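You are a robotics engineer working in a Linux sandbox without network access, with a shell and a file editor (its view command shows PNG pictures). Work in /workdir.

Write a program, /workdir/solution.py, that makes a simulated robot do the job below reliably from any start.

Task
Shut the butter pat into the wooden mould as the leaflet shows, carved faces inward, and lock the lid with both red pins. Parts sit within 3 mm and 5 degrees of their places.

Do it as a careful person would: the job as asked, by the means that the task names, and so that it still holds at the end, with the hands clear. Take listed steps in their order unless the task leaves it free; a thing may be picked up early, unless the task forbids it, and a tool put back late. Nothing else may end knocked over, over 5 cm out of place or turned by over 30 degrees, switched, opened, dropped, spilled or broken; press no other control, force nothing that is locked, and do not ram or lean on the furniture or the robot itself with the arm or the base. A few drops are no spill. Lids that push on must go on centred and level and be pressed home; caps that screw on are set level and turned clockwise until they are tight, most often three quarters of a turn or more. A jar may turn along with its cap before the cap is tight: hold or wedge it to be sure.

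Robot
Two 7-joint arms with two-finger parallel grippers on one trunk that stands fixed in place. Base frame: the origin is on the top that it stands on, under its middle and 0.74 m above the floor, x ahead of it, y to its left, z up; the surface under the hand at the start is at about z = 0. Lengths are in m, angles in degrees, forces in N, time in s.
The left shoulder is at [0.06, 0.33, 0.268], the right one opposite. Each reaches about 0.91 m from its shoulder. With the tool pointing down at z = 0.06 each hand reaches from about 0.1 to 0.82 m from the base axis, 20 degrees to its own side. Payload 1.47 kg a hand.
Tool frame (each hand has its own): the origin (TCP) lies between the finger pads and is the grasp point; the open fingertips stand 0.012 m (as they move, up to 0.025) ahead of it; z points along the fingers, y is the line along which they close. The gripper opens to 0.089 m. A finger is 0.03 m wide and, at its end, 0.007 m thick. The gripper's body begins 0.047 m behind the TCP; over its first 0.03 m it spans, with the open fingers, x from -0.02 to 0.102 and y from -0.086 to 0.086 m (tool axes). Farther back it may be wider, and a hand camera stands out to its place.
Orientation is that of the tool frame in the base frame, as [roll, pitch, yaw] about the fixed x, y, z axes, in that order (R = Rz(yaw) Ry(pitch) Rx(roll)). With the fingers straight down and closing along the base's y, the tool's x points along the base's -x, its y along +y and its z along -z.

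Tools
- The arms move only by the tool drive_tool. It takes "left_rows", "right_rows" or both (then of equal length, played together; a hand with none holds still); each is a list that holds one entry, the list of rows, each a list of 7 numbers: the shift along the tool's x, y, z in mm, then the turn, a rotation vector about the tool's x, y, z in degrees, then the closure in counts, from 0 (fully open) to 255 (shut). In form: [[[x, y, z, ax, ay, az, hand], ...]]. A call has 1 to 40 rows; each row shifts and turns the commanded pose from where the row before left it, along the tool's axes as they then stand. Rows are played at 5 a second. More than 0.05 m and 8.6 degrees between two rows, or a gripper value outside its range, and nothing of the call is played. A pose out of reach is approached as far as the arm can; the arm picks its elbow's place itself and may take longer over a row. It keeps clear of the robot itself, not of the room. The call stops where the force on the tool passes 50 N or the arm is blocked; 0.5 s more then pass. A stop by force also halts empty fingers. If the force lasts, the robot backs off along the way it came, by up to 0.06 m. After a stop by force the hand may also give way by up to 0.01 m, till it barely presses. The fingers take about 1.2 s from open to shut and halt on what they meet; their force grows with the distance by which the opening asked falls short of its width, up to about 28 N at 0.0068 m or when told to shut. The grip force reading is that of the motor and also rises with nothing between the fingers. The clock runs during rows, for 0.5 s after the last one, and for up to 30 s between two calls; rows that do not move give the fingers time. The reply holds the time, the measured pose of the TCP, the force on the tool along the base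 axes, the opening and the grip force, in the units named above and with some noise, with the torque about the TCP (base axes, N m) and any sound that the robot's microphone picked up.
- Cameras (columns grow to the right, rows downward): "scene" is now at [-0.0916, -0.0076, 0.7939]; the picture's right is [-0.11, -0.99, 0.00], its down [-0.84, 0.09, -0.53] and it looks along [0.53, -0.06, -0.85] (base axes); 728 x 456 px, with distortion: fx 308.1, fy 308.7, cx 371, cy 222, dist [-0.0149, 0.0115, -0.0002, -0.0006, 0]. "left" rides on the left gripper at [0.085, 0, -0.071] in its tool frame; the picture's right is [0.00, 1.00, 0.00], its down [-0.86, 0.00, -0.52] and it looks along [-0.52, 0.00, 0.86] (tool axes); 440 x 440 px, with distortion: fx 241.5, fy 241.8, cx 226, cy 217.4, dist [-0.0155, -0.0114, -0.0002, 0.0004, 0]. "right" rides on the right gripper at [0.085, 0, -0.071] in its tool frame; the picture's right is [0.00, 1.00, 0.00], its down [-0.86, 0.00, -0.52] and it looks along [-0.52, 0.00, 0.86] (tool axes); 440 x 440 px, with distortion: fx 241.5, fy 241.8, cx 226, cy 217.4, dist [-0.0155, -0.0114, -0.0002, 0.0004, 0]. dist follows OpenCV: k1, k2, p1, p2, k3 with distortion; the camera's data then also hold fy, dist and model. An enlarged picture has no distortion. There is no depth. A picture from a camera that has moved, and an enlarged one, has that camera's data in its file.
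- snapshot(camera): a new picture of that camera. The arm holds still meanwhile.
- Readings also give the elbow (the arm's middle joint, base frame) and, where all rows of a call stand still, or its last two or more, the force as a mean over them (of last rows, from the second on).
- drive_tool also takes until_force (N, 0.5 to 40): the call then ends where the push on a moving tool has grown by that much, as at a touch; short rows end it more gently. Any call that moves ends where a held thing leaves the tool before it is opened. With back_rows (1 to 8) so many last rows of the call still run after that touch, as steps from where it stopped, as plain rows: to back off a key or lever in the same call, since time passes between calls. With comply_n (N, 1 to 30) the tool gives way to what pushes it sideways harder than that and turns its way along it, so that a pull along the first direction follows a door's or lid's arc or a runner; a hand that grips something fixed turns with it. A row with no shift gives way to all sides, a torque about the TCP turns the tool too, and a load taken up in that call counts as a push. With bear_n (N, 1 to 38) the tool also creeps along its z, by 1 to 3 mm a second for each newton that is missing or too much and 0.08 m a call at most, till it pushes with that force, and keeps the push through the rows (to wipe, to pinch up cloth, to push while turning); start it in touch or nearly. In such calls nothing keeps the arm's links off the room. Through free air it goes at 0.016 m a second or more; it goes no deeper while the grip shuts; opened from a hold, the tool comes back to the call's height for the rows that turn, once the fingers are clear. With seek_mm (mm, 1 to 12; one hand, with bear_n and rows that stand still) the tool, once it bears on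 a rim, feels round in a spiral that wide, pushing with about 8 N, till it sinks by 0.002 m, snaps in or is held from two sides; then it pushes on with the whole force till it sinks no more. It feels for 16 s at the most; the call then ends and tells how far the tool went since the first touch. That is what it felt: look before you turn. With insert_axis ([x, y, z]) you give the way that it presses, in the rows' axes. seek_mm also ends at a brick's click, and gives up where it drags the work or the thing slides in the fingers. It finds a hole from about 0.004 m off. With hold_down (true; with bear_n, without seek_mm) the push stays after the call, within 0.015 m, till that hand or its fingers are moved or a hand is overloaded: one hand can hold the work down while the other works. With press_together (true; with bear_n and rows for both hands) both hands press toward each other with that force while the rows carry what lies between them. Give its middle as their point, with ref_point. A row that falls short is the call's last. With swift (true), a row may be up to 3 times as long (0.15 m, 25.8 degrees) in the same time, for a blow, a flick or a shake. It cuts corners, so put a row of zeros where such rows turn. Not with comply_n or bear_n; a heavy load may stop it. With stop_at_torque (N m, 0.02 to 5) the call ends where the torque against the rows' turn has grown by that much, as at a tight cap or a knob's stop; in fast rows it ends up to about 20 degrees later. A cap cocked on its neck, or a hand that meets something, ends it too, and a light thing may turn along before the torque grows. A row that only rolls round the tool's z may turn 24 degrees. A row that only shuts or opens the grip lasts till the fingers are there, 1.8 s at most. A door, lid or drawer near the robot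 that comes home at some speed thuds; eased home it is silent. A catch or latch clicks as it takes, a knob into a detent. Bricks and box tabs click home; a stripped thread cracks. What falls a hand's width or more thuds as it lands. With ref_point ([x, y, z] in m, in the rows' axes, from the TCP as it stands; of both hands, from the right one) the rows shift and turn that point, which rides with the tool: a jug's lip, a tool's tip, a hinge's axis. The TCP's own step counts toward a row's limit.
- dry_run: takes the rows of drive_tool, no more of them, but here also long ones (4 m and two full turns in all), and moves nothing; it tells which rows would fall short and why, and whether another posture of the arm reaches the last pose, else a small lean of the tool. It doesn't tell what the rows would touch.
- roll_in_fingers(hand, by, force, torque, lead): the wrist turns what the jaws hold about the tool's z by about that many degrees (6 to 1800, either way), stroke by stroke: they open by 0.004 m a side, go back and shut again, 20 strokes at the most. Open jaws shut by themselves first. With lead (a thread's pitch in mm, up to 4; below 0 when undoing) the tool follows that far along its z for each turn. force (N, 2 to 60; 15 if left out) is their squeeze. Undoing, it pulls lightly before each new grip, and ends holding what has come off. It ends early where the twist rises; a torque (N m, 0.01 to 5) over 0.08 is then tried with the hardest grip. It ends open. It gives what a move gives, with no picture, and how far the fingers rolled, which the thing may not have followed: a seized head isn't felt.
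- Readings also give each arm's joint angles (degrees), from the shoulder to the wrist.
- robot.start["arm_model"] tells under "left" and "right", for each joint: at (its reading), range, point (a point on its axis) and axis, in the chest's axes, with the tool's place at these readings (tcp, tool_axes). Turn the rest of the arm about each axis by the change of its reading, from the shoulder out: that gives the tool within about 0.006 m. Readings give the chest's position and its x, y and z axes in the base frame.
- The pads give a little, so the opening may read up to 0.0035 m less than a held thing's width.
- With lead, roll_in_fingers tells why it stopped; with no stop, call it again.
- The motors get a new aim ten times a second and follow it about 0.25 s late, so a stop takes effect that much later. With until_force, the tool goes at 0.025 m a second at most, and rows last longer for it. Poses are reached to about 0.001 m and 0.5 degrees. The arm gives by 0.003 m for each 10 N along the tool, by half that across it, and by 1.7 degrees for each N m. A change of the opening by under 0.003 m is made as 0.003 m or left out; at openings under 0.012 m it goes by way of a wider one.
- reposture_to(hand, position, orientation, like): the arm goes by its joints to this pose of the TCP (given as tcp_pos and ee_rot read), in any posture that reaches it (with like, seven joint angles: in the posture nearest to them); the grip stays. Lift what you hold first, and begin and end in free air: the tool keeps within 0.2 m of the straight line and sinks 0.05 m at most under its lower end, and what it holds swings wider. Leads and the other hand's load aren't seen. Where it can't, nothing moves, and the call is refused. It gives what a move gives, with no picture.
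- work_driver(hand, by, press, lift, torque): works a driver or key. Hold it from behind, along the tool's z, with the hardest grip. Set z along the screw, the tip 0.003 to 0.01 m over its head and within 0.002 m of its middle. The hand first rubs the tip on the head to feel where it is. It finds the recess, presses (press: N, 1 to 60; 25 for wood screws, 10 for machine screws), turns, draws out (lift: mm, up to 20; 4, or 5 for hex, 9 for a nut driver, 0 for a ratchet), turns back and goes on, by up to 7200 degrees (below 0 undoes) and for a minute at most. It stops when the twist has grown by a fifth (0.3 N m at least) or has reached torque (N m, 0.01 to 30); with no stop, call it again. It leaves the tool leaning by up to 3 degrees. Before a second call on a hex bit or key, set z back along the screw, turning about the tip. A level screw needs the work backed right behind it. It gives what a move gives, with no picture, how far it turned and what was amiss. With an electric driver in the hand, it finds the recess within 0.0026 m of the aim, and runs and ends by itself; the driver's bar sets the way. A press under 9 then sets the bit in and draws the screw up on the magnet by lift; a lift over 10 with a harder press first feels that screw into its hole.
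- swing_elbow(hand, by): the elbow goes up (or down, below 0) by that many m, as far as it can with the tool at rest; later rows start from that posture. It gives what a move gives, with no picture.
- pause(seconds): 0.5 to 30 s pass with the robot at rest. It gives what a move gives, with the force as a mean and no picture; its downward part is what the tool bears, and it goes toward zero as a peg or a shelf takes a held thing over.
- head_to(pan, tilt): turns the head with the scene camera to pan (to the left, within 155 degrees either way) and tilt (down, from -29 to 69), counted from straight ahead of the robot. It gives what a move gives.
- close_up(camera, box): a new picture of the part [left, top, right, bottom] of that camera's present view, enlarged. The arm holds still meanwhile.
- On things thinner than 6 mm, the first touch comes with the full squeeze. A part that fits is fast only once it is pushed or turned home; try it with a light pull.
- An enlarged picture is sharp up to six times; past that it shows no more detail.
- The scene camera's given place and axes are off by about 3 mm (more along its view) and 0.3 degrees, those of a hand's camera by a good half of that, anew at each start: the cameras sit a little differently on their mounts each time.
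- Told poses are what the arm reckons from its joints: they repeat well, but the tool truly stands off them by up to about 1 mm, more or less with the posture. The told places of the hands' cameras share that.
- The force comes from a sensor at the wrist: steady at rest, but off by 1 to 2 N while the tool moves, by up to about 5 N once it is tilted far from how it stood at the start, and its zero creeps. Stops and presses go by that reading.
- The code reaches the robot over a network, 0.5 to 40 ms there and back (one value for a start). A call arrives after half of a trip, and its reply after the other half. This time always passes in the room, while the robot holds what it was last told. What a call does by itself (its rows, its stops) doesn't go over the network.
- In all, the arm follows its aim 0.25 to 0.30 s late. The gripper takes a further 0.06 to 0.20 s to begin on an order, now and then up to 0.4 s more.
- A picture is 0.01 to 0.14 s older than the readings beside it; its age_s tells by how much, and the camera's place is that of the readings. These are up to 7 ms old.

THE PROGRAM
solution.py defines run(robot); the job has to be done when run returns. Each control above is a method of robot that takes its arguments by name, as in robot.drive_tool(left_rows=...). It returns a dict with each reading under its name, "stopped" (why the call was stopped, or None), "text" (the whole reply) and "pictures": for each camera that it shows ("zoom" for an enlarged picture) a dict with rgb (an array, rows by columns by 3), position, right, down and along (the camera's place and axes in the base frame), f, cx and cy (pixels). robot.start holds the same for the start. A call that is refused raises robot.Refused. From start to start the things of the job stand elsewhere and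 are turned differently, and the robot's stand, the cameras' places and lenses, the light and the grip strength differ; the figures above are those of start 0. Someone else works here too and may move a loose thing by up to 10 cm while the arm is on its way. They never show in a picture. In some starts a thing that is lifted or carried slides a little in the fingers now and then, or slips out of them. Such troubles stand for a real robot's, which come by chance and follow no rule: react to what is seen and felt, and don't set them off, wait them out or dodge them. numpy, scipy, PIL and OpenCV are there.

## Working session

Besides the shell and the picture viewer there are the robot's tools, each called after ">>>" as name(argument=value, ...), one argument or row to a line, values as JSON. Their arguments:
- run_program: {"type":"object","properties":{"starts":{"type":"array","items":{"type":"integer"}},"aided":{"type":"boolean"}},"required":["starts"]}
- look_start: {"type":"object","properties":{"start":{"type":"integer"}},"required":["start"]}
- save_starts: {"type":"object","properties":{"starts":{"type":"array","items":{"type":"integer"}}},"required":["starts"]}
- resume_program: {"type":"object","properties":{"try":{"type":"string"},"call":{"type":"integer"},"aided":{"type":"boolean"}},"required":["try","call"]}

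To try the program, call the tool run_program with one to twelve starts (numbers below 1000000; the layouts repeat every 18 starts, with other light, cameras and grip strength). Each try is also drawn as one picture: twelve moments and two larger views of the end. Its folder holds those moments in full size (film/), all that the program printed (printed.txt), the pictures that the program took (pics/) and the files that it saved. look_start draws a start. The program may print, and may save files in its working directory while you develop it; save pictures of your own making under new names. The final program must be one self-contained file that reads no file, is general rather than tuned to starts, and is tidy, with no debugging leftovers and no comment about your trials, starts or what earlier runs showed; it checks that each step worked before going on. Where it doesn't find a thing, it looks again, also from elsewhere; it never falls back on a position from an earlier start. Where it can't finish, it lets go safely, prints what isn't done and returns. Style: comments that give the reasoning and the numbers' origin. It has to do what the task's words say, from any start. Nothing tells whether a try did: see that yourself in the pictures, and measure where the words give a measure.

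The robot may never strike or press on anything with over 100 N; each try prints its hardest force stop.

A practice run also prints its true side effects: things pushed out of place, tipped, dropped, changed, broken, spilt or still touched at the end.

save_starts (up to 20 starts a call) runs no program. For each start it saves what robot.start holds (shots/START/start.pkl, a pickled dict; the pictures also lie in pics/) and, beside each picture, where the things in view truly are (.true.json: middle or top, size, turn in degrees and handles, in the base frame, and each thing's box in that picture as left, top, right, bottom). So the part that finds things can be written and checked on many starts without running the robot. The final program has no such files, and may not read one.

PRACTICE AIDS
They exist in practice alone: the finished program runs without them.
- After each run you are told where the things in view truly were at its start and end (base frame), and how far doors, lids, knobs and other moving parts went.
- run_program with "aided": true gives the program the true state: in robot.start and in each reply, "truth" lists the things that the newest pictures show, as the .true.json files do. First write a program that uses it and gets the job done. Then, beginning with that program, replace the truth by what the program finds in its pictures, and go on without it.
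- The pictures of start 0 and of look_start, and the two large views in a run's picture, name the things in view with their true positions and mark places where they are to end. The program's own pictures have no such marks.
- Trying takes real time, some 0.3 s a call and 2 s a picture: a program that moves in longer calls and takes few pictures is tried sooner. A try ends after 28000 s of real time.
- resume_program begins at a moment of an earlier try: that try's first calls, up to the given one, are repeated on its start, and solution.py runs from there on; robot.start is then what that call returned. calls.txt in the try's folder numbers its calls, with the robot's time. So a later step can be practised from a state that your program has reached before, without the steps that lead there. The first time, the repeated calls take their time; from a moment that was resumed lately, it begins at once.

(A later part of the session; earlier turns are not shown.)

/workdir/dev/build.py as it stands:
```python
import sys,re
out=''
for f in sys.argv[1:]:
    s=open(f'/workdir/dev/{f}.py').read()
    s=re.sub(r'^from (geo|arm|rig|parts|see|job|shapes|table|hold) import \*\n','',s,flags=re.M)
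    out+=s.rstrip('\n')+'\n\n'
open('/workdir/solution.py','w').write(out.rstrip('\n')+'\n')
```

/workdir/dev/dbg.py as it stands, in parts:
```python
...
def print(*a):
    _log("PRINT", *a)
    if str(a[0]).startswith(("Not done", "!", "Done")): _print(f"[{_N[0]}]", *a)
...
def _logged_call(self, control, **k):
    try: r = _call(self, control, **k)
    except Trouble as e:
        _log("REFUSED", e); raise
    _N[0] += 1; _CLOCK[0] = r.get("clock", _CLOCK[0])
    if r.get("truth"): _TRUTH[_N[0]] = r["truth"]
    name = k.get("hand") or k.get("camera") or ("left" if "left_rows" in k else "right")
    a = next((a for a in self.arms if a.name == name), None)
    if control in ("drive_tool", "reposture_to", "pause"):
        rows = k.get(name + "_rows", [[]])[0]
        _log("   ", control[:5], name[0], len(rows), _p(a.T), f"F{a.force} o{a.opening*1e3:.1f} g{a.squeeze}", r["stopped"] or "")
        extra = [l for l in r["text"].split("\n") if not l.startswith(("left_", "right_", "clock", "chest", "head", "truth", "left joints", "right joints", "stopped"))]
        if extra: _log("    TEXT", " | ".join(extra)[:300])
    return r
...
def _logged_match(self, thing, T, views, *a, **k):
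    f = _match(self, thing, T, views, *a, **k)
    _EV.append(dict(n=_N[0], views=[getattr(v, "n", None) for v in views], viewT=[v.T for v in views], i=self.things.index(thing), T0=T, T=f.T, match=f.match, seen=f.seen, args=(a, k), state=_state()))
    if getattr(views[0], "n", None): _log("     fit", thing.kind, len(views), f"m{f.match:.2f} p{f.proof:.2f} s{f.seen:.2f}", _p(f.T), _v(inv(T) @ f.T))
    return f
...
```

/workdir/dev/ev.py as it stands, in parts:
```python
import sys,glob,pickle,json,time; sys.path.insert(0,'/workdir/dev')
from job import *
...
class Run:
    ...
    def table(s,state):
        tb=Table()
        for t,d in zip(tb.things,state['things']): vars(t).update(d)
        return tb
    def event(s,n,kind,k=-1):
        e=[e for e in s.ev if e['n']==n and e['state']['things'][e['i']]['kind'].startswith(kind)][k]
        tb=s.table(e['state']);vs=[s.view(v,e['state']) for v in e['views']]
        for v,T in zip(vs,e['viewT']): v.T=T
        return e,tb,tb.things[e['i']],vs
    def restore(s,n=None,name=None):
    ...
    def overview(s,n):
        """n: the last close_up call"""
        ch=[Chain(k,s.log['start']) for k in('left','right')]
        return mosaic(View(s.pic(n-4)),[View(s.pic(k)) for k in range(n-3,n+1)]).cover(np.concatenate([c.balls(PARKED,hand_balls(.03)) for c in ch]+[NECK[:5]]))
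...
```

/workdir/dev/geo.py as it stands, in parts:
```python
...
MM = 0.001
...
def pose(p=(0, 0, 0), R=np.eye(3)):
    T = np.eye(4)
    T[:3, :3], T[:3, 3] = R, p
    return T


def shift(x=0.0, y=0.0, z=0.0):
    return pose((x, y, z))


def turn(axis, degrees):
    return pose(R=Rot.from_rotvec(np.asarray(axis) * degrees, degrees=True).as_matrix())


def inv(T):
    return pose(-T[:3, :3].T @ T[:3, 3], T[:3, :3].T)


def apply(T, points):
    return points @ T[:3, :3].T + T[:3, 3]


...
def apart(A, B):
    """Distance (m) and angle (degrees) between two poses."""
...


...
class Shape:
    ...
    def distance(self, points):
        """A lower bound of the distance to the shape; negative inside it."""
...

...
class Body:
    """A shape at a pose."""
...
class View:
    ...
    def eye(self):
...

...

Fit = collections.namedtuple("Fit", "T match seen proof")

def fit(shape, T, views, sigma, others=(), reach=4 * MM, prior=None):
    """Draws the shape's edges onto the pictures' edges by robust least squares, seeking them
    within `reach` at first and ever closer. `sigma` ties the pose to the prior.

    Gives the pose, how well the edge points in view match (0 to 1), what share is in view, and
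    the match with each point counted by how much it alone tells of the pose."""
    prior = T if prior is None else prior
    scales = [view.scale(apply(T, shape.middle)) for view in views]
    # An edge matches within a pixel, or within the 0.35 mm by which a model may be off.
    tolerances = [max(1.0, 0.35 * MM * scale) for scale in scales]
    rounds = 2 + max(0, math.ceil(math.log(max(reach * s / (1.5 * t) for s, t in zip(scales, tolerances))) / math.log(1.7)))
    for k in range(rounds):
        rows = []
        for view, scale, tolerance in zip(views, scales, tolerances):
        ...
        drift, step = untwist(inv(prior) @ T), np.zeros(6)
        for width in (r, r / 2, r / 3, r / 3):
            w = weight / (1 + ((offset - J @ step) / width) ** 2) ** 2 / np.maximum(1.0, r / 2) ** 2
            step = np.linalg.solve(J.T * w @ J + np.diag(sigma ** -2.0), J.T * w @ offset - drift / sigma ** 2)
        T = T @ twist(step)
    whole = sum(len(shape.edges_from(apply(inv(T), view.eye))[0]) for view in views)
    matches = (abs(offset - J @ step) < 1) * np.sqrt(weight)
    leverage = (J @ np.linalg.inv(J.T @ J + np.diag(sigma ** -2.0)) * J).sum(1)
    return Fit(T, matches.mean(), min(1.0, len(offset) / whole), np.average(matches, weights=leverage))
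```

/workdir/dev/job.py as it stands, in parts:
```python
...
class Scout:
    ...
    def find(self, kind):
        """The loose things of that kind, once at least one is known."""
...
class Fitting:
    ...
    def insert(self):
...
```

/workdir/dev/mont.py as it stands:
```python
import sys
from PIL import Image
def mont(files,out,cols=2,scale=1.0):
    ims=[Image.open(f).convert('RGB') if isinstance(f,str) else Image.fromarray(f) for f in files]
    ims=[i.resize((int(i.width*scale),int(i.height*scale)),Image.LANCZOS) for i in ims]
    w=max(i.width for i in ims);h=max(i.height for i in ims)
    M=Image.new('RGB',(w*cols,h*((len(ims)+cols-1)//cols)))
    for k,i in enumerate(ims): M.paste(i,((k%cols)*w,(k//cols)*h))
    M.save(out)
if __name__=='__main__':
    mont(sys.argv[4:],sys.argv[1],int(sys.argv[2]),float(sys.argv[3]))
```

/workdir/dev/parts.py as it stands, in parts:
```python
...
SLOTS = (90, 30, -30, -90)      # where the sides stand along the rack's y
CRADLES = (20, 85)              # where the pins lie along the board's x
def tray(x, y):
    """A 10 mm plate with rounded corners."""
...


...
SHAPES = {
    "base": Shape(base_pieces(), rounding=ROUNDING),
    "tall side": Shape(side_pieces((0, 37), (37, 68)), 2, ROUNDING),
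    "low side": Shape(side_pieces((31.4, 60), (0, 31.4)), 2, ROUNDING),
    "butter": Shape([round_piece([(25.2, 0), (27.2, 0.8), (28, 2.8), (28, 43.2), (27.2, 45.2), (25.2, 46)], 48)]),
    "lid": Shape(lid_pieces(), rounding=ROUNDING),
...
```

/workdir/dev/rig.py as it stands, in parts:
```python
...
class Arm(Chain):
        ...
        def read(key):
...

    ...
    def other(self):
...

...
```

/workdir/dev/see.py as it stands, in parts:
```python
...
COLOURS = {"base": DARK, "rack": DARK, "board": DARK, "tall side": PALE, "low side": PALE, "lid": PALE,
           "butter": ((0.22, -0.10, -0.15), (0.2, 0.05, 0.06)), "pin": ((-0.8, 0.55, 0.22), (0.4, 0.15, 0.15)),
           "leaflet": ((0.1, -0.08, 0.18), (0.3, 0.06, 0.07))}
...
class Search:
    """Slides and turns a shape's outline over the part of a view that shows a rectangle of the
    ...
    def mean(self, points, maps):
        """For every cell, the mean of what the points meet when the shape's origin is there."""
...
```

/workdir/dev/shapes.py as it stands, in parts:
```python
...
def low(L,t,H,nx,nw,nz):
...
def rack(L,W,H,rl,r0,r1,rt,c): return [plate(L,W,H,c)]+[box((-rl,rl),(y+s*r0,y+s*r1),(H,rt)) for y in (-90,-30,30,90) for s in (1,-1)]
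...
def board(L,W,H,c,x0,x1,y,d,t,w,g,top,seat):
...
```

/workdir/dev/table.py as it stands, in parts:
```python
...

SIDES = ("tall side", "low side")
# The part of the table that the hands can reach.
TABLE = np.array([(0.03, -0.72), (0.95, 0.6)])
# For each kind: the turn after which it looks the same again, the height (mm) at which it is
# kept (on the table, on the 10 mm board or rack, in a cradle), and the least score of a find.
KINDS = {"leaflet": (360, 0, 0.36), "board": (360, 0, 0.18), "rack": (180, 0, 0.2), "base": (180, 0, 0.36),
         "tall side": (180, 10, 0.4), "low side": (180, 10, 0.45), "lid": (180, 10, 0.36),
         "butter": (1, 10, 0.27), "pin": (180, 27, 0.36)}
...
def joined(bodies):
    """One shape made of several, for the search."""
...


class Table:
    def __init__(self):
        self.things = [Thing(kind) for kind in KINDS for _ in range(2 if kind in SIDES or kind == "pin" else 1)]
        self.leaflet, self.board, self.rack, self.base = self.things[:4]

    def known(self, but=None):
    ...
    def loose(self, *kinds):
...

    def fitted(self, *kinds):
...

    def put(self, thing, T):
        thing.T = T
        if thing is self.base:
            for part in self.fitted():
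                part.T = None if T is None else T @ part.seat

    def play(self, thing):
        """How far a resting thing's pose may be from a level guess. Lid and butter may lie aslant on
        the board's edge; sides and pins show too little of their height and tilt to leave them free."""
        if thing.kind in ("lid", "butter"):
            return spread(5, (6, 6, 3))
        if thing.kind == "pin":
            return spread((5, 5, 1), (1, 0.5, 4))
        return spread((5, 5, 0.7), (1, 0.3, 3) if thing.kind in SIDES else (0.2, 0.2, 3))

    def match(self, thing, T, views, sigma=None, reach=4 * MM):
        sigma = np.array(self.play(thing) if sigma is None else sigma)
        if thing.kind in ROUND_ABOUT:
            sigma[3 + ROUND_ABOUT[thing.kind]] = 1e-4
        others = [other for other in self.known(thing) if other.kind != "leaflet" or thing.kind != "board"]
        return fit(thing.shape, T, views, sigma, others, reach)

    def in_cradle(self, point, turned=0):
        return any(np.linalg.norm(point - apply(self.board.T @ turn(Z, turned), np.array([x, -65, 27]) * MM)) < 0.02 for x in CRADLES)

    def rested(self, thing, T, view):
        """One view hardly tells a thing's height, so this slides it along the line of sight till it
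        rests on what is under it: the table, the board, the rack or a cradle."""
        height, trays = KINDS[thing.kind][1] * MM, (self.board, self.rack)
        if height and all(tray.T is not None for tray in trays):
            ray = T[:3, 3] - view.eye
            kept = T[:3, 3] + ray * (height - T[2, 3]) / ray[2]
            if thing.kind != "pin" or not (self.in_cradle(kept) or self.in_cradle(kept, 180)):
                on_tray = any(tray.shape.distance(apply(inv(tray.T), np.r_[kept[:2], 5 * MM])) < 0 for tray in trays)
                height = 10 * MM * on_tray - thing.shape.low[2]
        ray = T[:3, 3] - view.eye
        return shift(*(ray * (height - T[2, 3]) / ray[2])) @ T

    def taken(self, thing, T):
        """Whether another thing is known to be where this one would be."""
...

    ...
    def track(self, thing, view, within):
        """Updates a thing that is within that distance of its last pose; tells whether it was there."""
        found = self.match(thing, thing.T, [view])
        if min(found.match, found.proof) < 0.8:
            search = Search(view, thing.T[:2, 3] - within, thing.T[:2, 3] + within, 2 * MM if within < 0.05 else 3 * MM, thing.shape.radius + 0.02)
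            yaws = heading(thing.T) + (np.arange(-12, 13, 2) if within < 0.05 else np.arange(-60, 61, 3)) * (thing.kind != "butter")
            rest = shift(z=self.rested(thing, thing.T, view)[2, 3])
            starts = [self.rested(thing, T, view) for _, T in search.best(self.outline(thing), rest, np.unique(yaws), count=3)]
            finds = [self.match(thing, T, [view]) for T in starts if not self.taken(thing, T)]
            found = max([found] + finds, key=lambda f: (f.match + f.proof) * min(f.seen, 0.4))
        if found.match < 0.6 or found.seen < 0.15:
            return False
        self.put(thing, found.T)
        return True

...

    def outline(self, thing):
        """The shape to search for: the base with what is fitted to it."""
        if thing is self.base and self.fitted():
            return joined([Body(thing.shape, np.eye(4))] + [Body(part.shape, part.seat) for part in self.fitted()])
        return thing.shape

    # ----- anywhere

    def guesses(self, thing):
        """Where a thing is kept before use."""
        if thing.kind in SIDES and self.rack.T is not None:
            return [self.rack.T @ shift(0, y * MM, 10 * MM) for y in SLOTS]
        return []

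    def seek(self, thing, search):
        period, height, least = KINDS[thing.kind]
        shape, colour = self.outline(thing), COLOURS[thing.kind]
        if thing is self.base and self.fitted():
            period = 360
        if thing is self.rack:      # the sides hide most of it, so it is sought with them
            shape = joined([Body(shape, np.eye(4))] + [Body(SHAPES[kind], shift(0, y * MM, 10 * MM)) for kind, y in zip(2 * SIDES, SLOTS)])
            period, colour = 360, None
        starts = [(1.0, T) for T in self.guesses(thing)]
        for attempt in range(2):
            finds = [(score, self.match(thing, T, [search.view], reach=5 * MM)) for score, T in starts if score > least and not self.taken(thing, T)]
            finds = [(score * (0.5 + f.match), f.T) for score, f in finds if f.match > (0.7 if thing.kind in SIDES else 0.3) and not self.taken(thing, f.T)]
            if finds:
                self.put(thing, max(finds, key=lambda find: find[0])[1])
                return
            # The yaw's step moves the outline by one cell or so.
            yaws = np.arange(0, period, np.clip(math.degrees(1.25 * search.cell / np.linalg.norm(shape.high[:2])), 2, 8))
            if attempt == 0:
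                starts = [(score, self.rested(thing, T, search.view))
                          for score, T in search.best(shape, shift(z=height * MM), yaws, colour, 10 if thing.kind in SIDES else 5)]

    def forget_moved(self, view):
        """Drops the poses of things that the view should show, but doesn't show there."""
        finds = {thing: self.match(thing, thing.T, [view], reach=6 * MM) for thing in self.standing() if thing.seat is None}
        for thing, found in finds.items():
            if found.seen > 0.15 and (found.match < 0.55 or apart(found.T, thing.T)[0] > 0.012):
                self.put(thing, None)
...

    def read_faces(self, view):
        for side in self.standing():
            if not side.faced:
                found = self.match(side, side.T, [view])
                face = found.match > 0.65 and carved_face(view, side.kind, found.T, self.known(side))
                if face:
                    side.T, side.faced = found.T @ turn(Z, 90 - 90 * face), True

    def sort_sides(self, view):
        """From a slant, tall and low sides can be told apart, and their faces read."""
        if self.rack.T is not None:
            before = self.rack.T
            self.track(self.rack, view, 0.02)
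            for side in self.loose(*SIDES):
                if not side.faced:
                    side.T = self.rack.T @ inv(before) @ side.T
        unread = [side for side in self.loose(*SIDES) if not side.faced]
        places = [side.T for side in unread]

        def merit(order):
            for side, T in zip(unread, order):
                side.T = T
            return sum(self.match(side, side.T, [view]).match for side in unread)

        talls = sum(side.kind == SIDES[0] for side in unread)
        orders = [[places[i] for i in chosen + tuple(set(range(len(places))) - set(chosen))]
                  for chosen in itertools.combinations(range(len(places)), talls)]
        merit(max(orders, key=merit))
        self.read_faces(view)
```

View /workdir/pics/a.png

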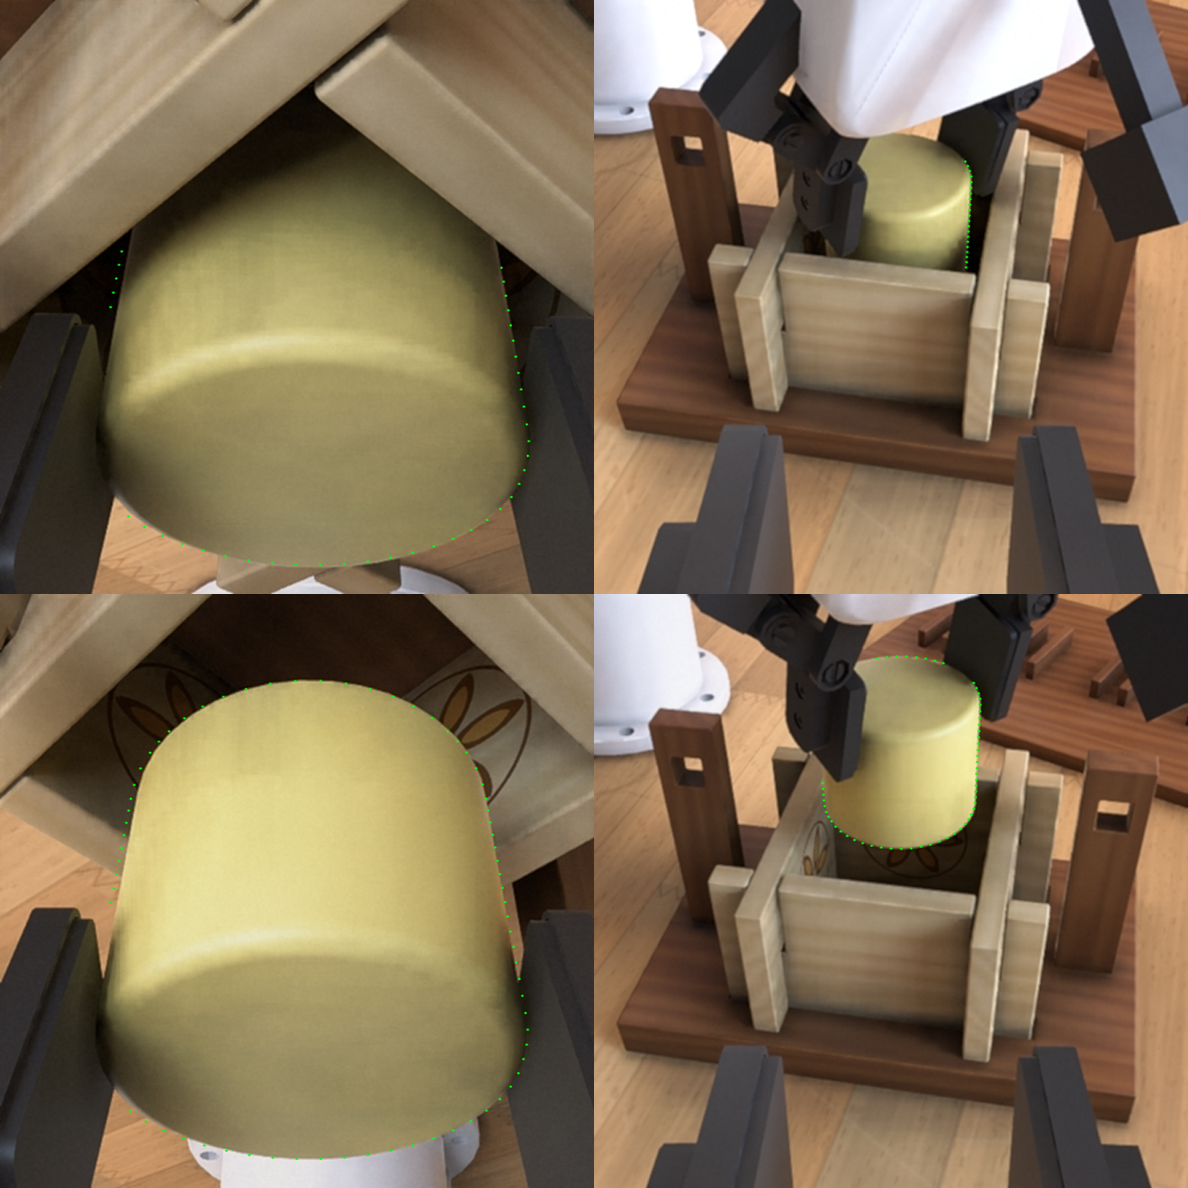

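```bash
cd /workdir; python3 - <<'EOF'
import re
g=open('dev/geo.py').read()
g=g.replace('"T match seen proof")','"T match seen merit")')
g=g.replace('''    Gives the pose, how well the edge points in view match (0 to 1), what share is in view, and
    the match with each point counted by how much it alone tells of the pose."""''','''    Gives the pose, how well the edge points in view match (0 to 1), what share is in view, and a
    merit to compare poses by: there, points that alone tell of the pose count for more, and a
    match of few points is drawn toward the 0.3 that chance gives."""''')
g=g.replace('''    return Fit(T, matches.mean(), min(1.0, len(offset) / whole), np.average(matches, weights=leverage))''','''    merit = (matches.mean() + np.average(matches, weights=leverage)) / 2
    return Fit(T, matches.mean(), min(1.0, len(offset) / whole), (merit * len(offset) + 0.3 * 15) / (len(offset) + 15))''')
open('dev/geo.py','w').write(g)
d=open('dev/dbg.py').read().replace('p{f.proof:.2f}','q{f.merit:.2f}')
d=d.replace('''r["stopped"] or "")
        extra''','''r["stopped"] or "", f"dq{abs(np.degrees(a.q) - k['like']).max():.0f}" if "like" in k else "")
        extra''')
open('dev/dbg.py','w').write(d)

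s=open('dev/table.py').read()
a=s.index('    def put(self');b=s.index('    def play(self')
s=s[:a]+'''    def put(self, thing, T):
        """Sets a pose; what is fitted to the thing or stands on it goes along."""
        if thing is self.base:
            for part in self.fitted():
                part.T = None if T is None else T @ part.seat
        elif thing in (self.board, self.rack) and thing.T is not None and T is not None:
            for part in self.loose(*PARTS):
                if self.over(thing, part.middle):
                    part.T = T @ inv(thing.T) @ part.T
        thing.T = T

    def lose(self, thing):
        self.put(thing, None)
        thing.held, thing.faced = False, thing.kind not in SIDES

    def over(self, tray, point):
        return tray.T is not None and tray.shape.distance(apply(inv(tray.T), np.r_[point[:2], 5 * MM])) < 0

'''+s[b:]
s=s.replace('''SIDES = ("tall side", "low side")
''','''SIDES = ("tall side", "low side")
PARTS = SIDES + ("lid", "butter", "pin")
''')
s=s.replace('''                on_tray = any(tray.shape.distance(apply(inv(tray.T), np.r_[kept[:2], 5 * MM])) < 0 for tray in trays)
                height = 10 * MM * on_tray - thing.shape.low[2]
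''','''                height = 10 * MM * any(self.over(tray, kept) for tray in trays) - thing.shape.low[2]
''')
s=s.replace('''    def match(self, thing, T, views, sigma=None, reach=4 * MM):
''','''    def match(self, thing, T, views, sigma=None, reach=4 * MM, whole=False):
        """Fits a thing's edges; with `whole`, the base's together with those of what is fitted to it."""
''')
s=s.replace('''        return fit(thing.shape, T, views, sigma, others, reach)
''','''        if whole and thing is self.base:
            return fit(self.outline(thing), T, views, sigma, [other for other in others if other.seat is None], reach)
        return fit(thing.shape, T, views, sigma, others, reach)
''')
s=s.replace('''        if min(found.match, found.proof) < 0.8:''','''        if found.merit < 0.75:''')
s=s.replace('''key=lambda f: (f.match + f.proof) * min(f.seen, 0.4))
        if found.match < 0.6 or found.seen < 0.15:''','''key=lambda f: f.merit)
        if found.merit < 0.58:''')
s=s.replace('''            finds = [self.match(thing, T, [view]) for T in starts if not self.taken(thing, T)]
''','''            if thing is self.base and self.fitted():
                starts = [self.match(thing, T, [view], whole=True).T for T in starts]
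            finds = [self.match(thing, T, [view]) for T in starts if not self.taken(thing, T)]
''')
a=s.index('    def outline(self');b=s.index('    def read_faces(self')
s=s[:a]+'''    def outline(self, thing):
        """The shape to search for: the base with what is fitted to it."""
        parts = tuple(self.fitted())
        if thing is not self.base or not parts:
            return thing.shape
        if parts not in self.moulds:
            self.moulds[parts] = joined([Body(thing.shape, np.eye(4))] + [Body(part.shape, part.seat) for part in parts])
        return self.moulds[parts]

    # ----- anywhere

    def candidates(self, thing, search):
        """Lists of (score, pose): first where the thing is kept before use, then from all of the table."""
        period, height, _ = KINDS[thing.kind]
        shapes = [(self.outline(thing), period, COLOURS[thing.kind])]
        if thing.kind in SIDES and self.rack.T is not None:
            yield [(1.0, self.rack.T @ shift(0, y * MM, 10 * MM)) for y in SLOTS]
        if thing is self.base and self.fitted():
            shapes = [(self.outline(thing), 360, None)]
        if thing is self.rack and len(self.fitted()) < 3:       # the sides hide most of it, so it is sought with them
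            sides = [Body(SHAPES[kind], shift(0, y * MM, 10 * MM)) for kind, y in zip(2 * SIDES, SLOTS)]
            shapes.insert(0, (joined([Body(thing.shape, np.eye(4))] + sides), 360, None))
        for shape, period, colour in shapes:
            # The yaw's step moves the outline by one cell or so.
            yaws = np.arange(0, period, np.clip(math.degrees(1.25 * search.cell / np.linalg.norm(shape.high[:2])), 2, 8))
            best = search.best(shape, shift(z=height * MM), yaws, colour, 10 if thing.kind in SIDES else 5)
            yield [(score, self.rested(thing, T, search.view)) for score, T in best]

    def seek(self, thing, search, least):
        """The best fit of a thing that matches at least that well, or None."""
        for starts in self.candidates(thing, search):
            finds = [(score, self.match(thing, T, [search.view], reach=5 * MM, whole=True))
                     for score, T in starts if score > KINDS[thing.kind][2] and not self.taken(thing, T)]
            finds = [(score * (0.5 + f.match), f) for score, f in finds if f.match > least and not self.taken(thing, f.T)]
            if finds:
                return max(finds, key=lambda find: find[0])[1]
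        return None

    def survey(self, view, low, high):
        """Seeks, in that rectangle of the table, what is missing and what the view doesn't show where it was."""
        search = Search(view, low, high, 4 * MM, 0.24)
        for thing in self.things:
            if thing.held or thing.seat is not None:
                continue
            least = 0.7 if thing.kind in SIDES else 0.3
            if thing.T is not None:
                there = self.match(thing, thing.T, [view], reach=7 * MM, whole=True)
                if there.seen < 0.15 or there.match > 0.6:
                    continue
                least = max(least, there.match + 0.15)
            found = self.seek(thing, search, least)
            if found and (thing.T is None or apart(thing.T, found.T)[0] > 0.015):
                thing.faced = thing.kind not in SIDES
                thing.T = None
                self.put(thing, found.T)
        self.cradle_pins()
        self.read_faces(view)

    def cradle_pins(self):
        """The board's outline is the same either way round, and a far pin is a few pixels: each sets the other right."""
        if self.board.T is not None:
            if any(self.cradle(pin.middle, 180) is not None for pin in self.loose("pin")):
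                self.board.T = self.board.T @ turn(Z, 180)
            for pin in self.loose("pin"):
                cradle = self.cradle(pin.middle)
                pin.T = pin.T if cradle is None else cradle

'''+s[b:]
a=s.index('    def in_cradle(self');b=s.index('    def rested(self')
s=s[:a]+'''    def cradle(self, point, turned=0):
        """The pose of a pin in the cradle at that point, if there is one."""
        cradles = [self.board.T @ turn(Z, turned) @ shift(x * MM, -65 * MM, 27 * MM) @ turn(Z, 90) for x in CRADLES]
        return next((T for T in cradles if np.linalg.norm(T[:3, 3] - point) < 0.015), None)

'''+s[b:]
s=s.replace('not (self.in_cradle(kept) or self.in_cradle(kept, 180)):','all(self.cradle(kept, turned) is None for turned in (0, 180)):')
s=s.replace('''        self.leaflet, self.board, self.rack, self.base = self.things[:4]
''','''        self.leaflet, self.base, self.board, self.rack = self.things[:4]
        self.moulds = {}
''')
s=s.replace('''KINDS = {"leaflet": (360, 0, 0.36), "board": (360, 0, 0.18), "rack": (180, 0, 0.2), "base": (180, 0, 0.36),''','''KINDS = {"leaflet": (360, 0, 0.36), "base": (180, 0, 0.36), "board": (360, 0, 0.18), "rack": (180, 0, 0.2),''')
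s=s.replace('''        if self.rack.T is not None:
            before = self.rack.T
            self.track(self.rack, view, 0.02)
            for side in self.loose(*SIDES):
                if not side.faced:
                    side.T = self.rack.T @ inv(before) @ side.T
''','''        if self.rack.T is not None:
            self.track(self.rack, view, 0.02)
''')
open('dev/table.py','w').write(s)
e=open('dev/ev.py').read()
e=e.replace("for t,d in zip(tb.things,state['things']): vars(t).update(d)","for t,d in zip(tb.things,sorted(state['things'],key=lambda d:list(KINDS).index(d['kind']))): vars(t).update(d)")
e=e.replace("return e,tb,tb.things[e['i']],vs","return e,tb,tb.things[e['i']] if e['i']>3 else next(t for t in tb.things if t.kind==e['state']['things'][e['i']]['kind']),vs")
open('dev/ev.py','w').write(e)
EOF
cat > /tmp/r3.py <<'EOF'
import sys; sys.path.insert(0,'/workdir/dev')
from ev import *
for name,n0,n in (('010_start0',189,197),('010_start0',295,309),('010_start5',294,305),('010_start3',366,375),('010_start2',411,421)):
    r=Run(name);rig,tb,sc,f=r.restore(n0,'survey');v=r.overview(n);S=Search(v,*TABLE,.004,.24);print(name,n)
    for t in tb.things[1:4]:
        there=tb.match(t,t.T,[v],reach=.007,whole=True) if t.T is not None else None
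        T0=t.T;tb.put(t,None);t0=time.time()
        cs=[[(round(s,2),round(tb.match(t,T,[v],reach=.005,whole=True).match,2),T0 is not None and round(apart(T0,T)[0]*1e3)) for s,T in c[:3]] for c in tb.candidates(t,S)]
        t.T=None;tb.put(t,T0)
        print('  ',t.kind,there and (round(there.match,2),round(there.seen,2)),str(cs).replace('np.float64',''),round(time.time()-t0,1))
EOF
python3 /tmp/r3.py
```

```text
010_start0 197
   base (np.float64(0.49), 1.0) [[(0.56, (0.87), 9), (0.35, (0.35), 287), (0.35, (0.31), 276)]] 2.9
   board (np.float64(0.91), 0.88) [[(0.38, (0.89), 2), (0.26, (0.42), 601), (0.26, (0.56), 44)]] 2.5
   rack (np.float64(0.83), 0.64) [[(0.41, (0.84), 8), (0.27, (0.55), 66), (0.25, (0.4), 45)]] 0.9
010_start0 309
   base (np.float64(0.49), 0.97) [[(0.56, (0.89), 9), (0.33, (0.35), 51), (0.33, (0.31), 291)]] 3.1
   board (np.float64(0.38), 0.95) [[(0.38, (0.9), 14), (0.26, (0.42), 594), (0.26, (0.56), 36)]] 1.7
   rack None [[(0.42, (0.83), False), (0.27, (0.55), False), (0.25, (0.34), False)]] 0.9
010_start5 305
   base (np.float64(0.49), 0.95) [[(0.53, (0.83), 10), (0.34, (0.28), 793), (0.33, (0.26), 791)]] 4.9
   board (np.float64(0.95), 0.92) [[(0.59, (0.92), 4), (0.31, (0.49), 41), (0.3, (0.28), 49)]] 1.8
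   rack (np.float64(0.57), 0.97) [[(0.62, (0.92), 11), (0.4, (0.68), 48), (0.38, (0.34), 610)]] 0.9
010_start3 375
   base (np.float64(0.81), 1.0) [[(0.59, (0.77), 7), (0.33, (0.22), 247), (0.31, (0.29), 268)]] 3.8
   board (np.float64(0.89), 0.91) [[(0.53, (0.89), 5), (0.37, (0.52), 29), (0.28, (0.33), 40)]] 2.0
   rack (np.float64(0.65), 0.91) [[(0.56, (0.93), 9), (0.38, (0.3), 697), (0.38, (0.79), 63)]] 0.9
010_start2 421
   base (np.float64(0.86), 0.99) [[(0.5, (0.87), 4), (0.32, (0.25), 748), (0.32, (0.36), 797)]] 4.9
   board (np.float64(0.89), 0.98) [[(0.53, (0.92), 6), (0.36, (0.35), 49), (0.3, (0.41), 19)]] 1.8
   rack (np.float64(0.95), 0.96) [[(0.61, (0.95), 7), (0.41, (0.82), 62), (0.37, (0.6), 55)]] 1.0
```

```bash
cd /workdir; ls; ls dev; wc -l dev/*.py; cat dev/b.sh
```

```text
__pycache__
dev
pics
runs
shots
solution.py
start0
tab.py
arm.py
b.sh
build.py
c1.py
c2.py
d2.py
data.py
dbg.py
dims.py
ev.py
f1.py
f2.py
f3.py
fing.py
geo.py
h1.py
h2.py
hold.py
job.py
job_v1.py
k1.py
kin.py
lg.sh
mont.py
mot.py
p1.py
p2.py
parts.py
rect.py
rig.py
see.py
shapes.py
t1.py
t2.py
table.py
tr.py
x1.py
x2.py
x3.py
   219 dev/arm.py
     7 dev/build.py
    27 dev/c1.py
    17 dev/c2.py
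    13 dev/d2.py
    23 dev/data.py
    76 dev/dbg.py
    53 dev/dims.py
    48 dev/ev.py
    19 dev/f1.py
    10 dev/f2.py
    10 dev/f3.py
    41 dev/fing.py
   298 dev/geo.py
     9 dev/h1.py
    16 dev/h2.py
   204 dev/hold.py
   384 dev/job.py
   242 dev/job_v1.py
    17 dev/k1.py
    51 dev/kin.py
    11 dev/mont.py
    32 dev/mot.py
     8 dev/p1.py
    32 dev/p2.py
    61 dev/parts.py
    30 dev/rect.py
   269 dev/rig.py
   143 dev/see.py
    38 dev/shapes.py
    18 dev/t1.py
    21 dev/t2.py
   230 dev/table.py
     7 dev/tr.py
    56 dev/x1.py
    27 dev/x2.py
    23 dev/x3.py
  2790 total
#!/bin/bash
cd /workdir; python3 dev/build.py geo parts see table arm rig hold job $@; python3 -m py_compile solution.py && wc -l solution.py
```

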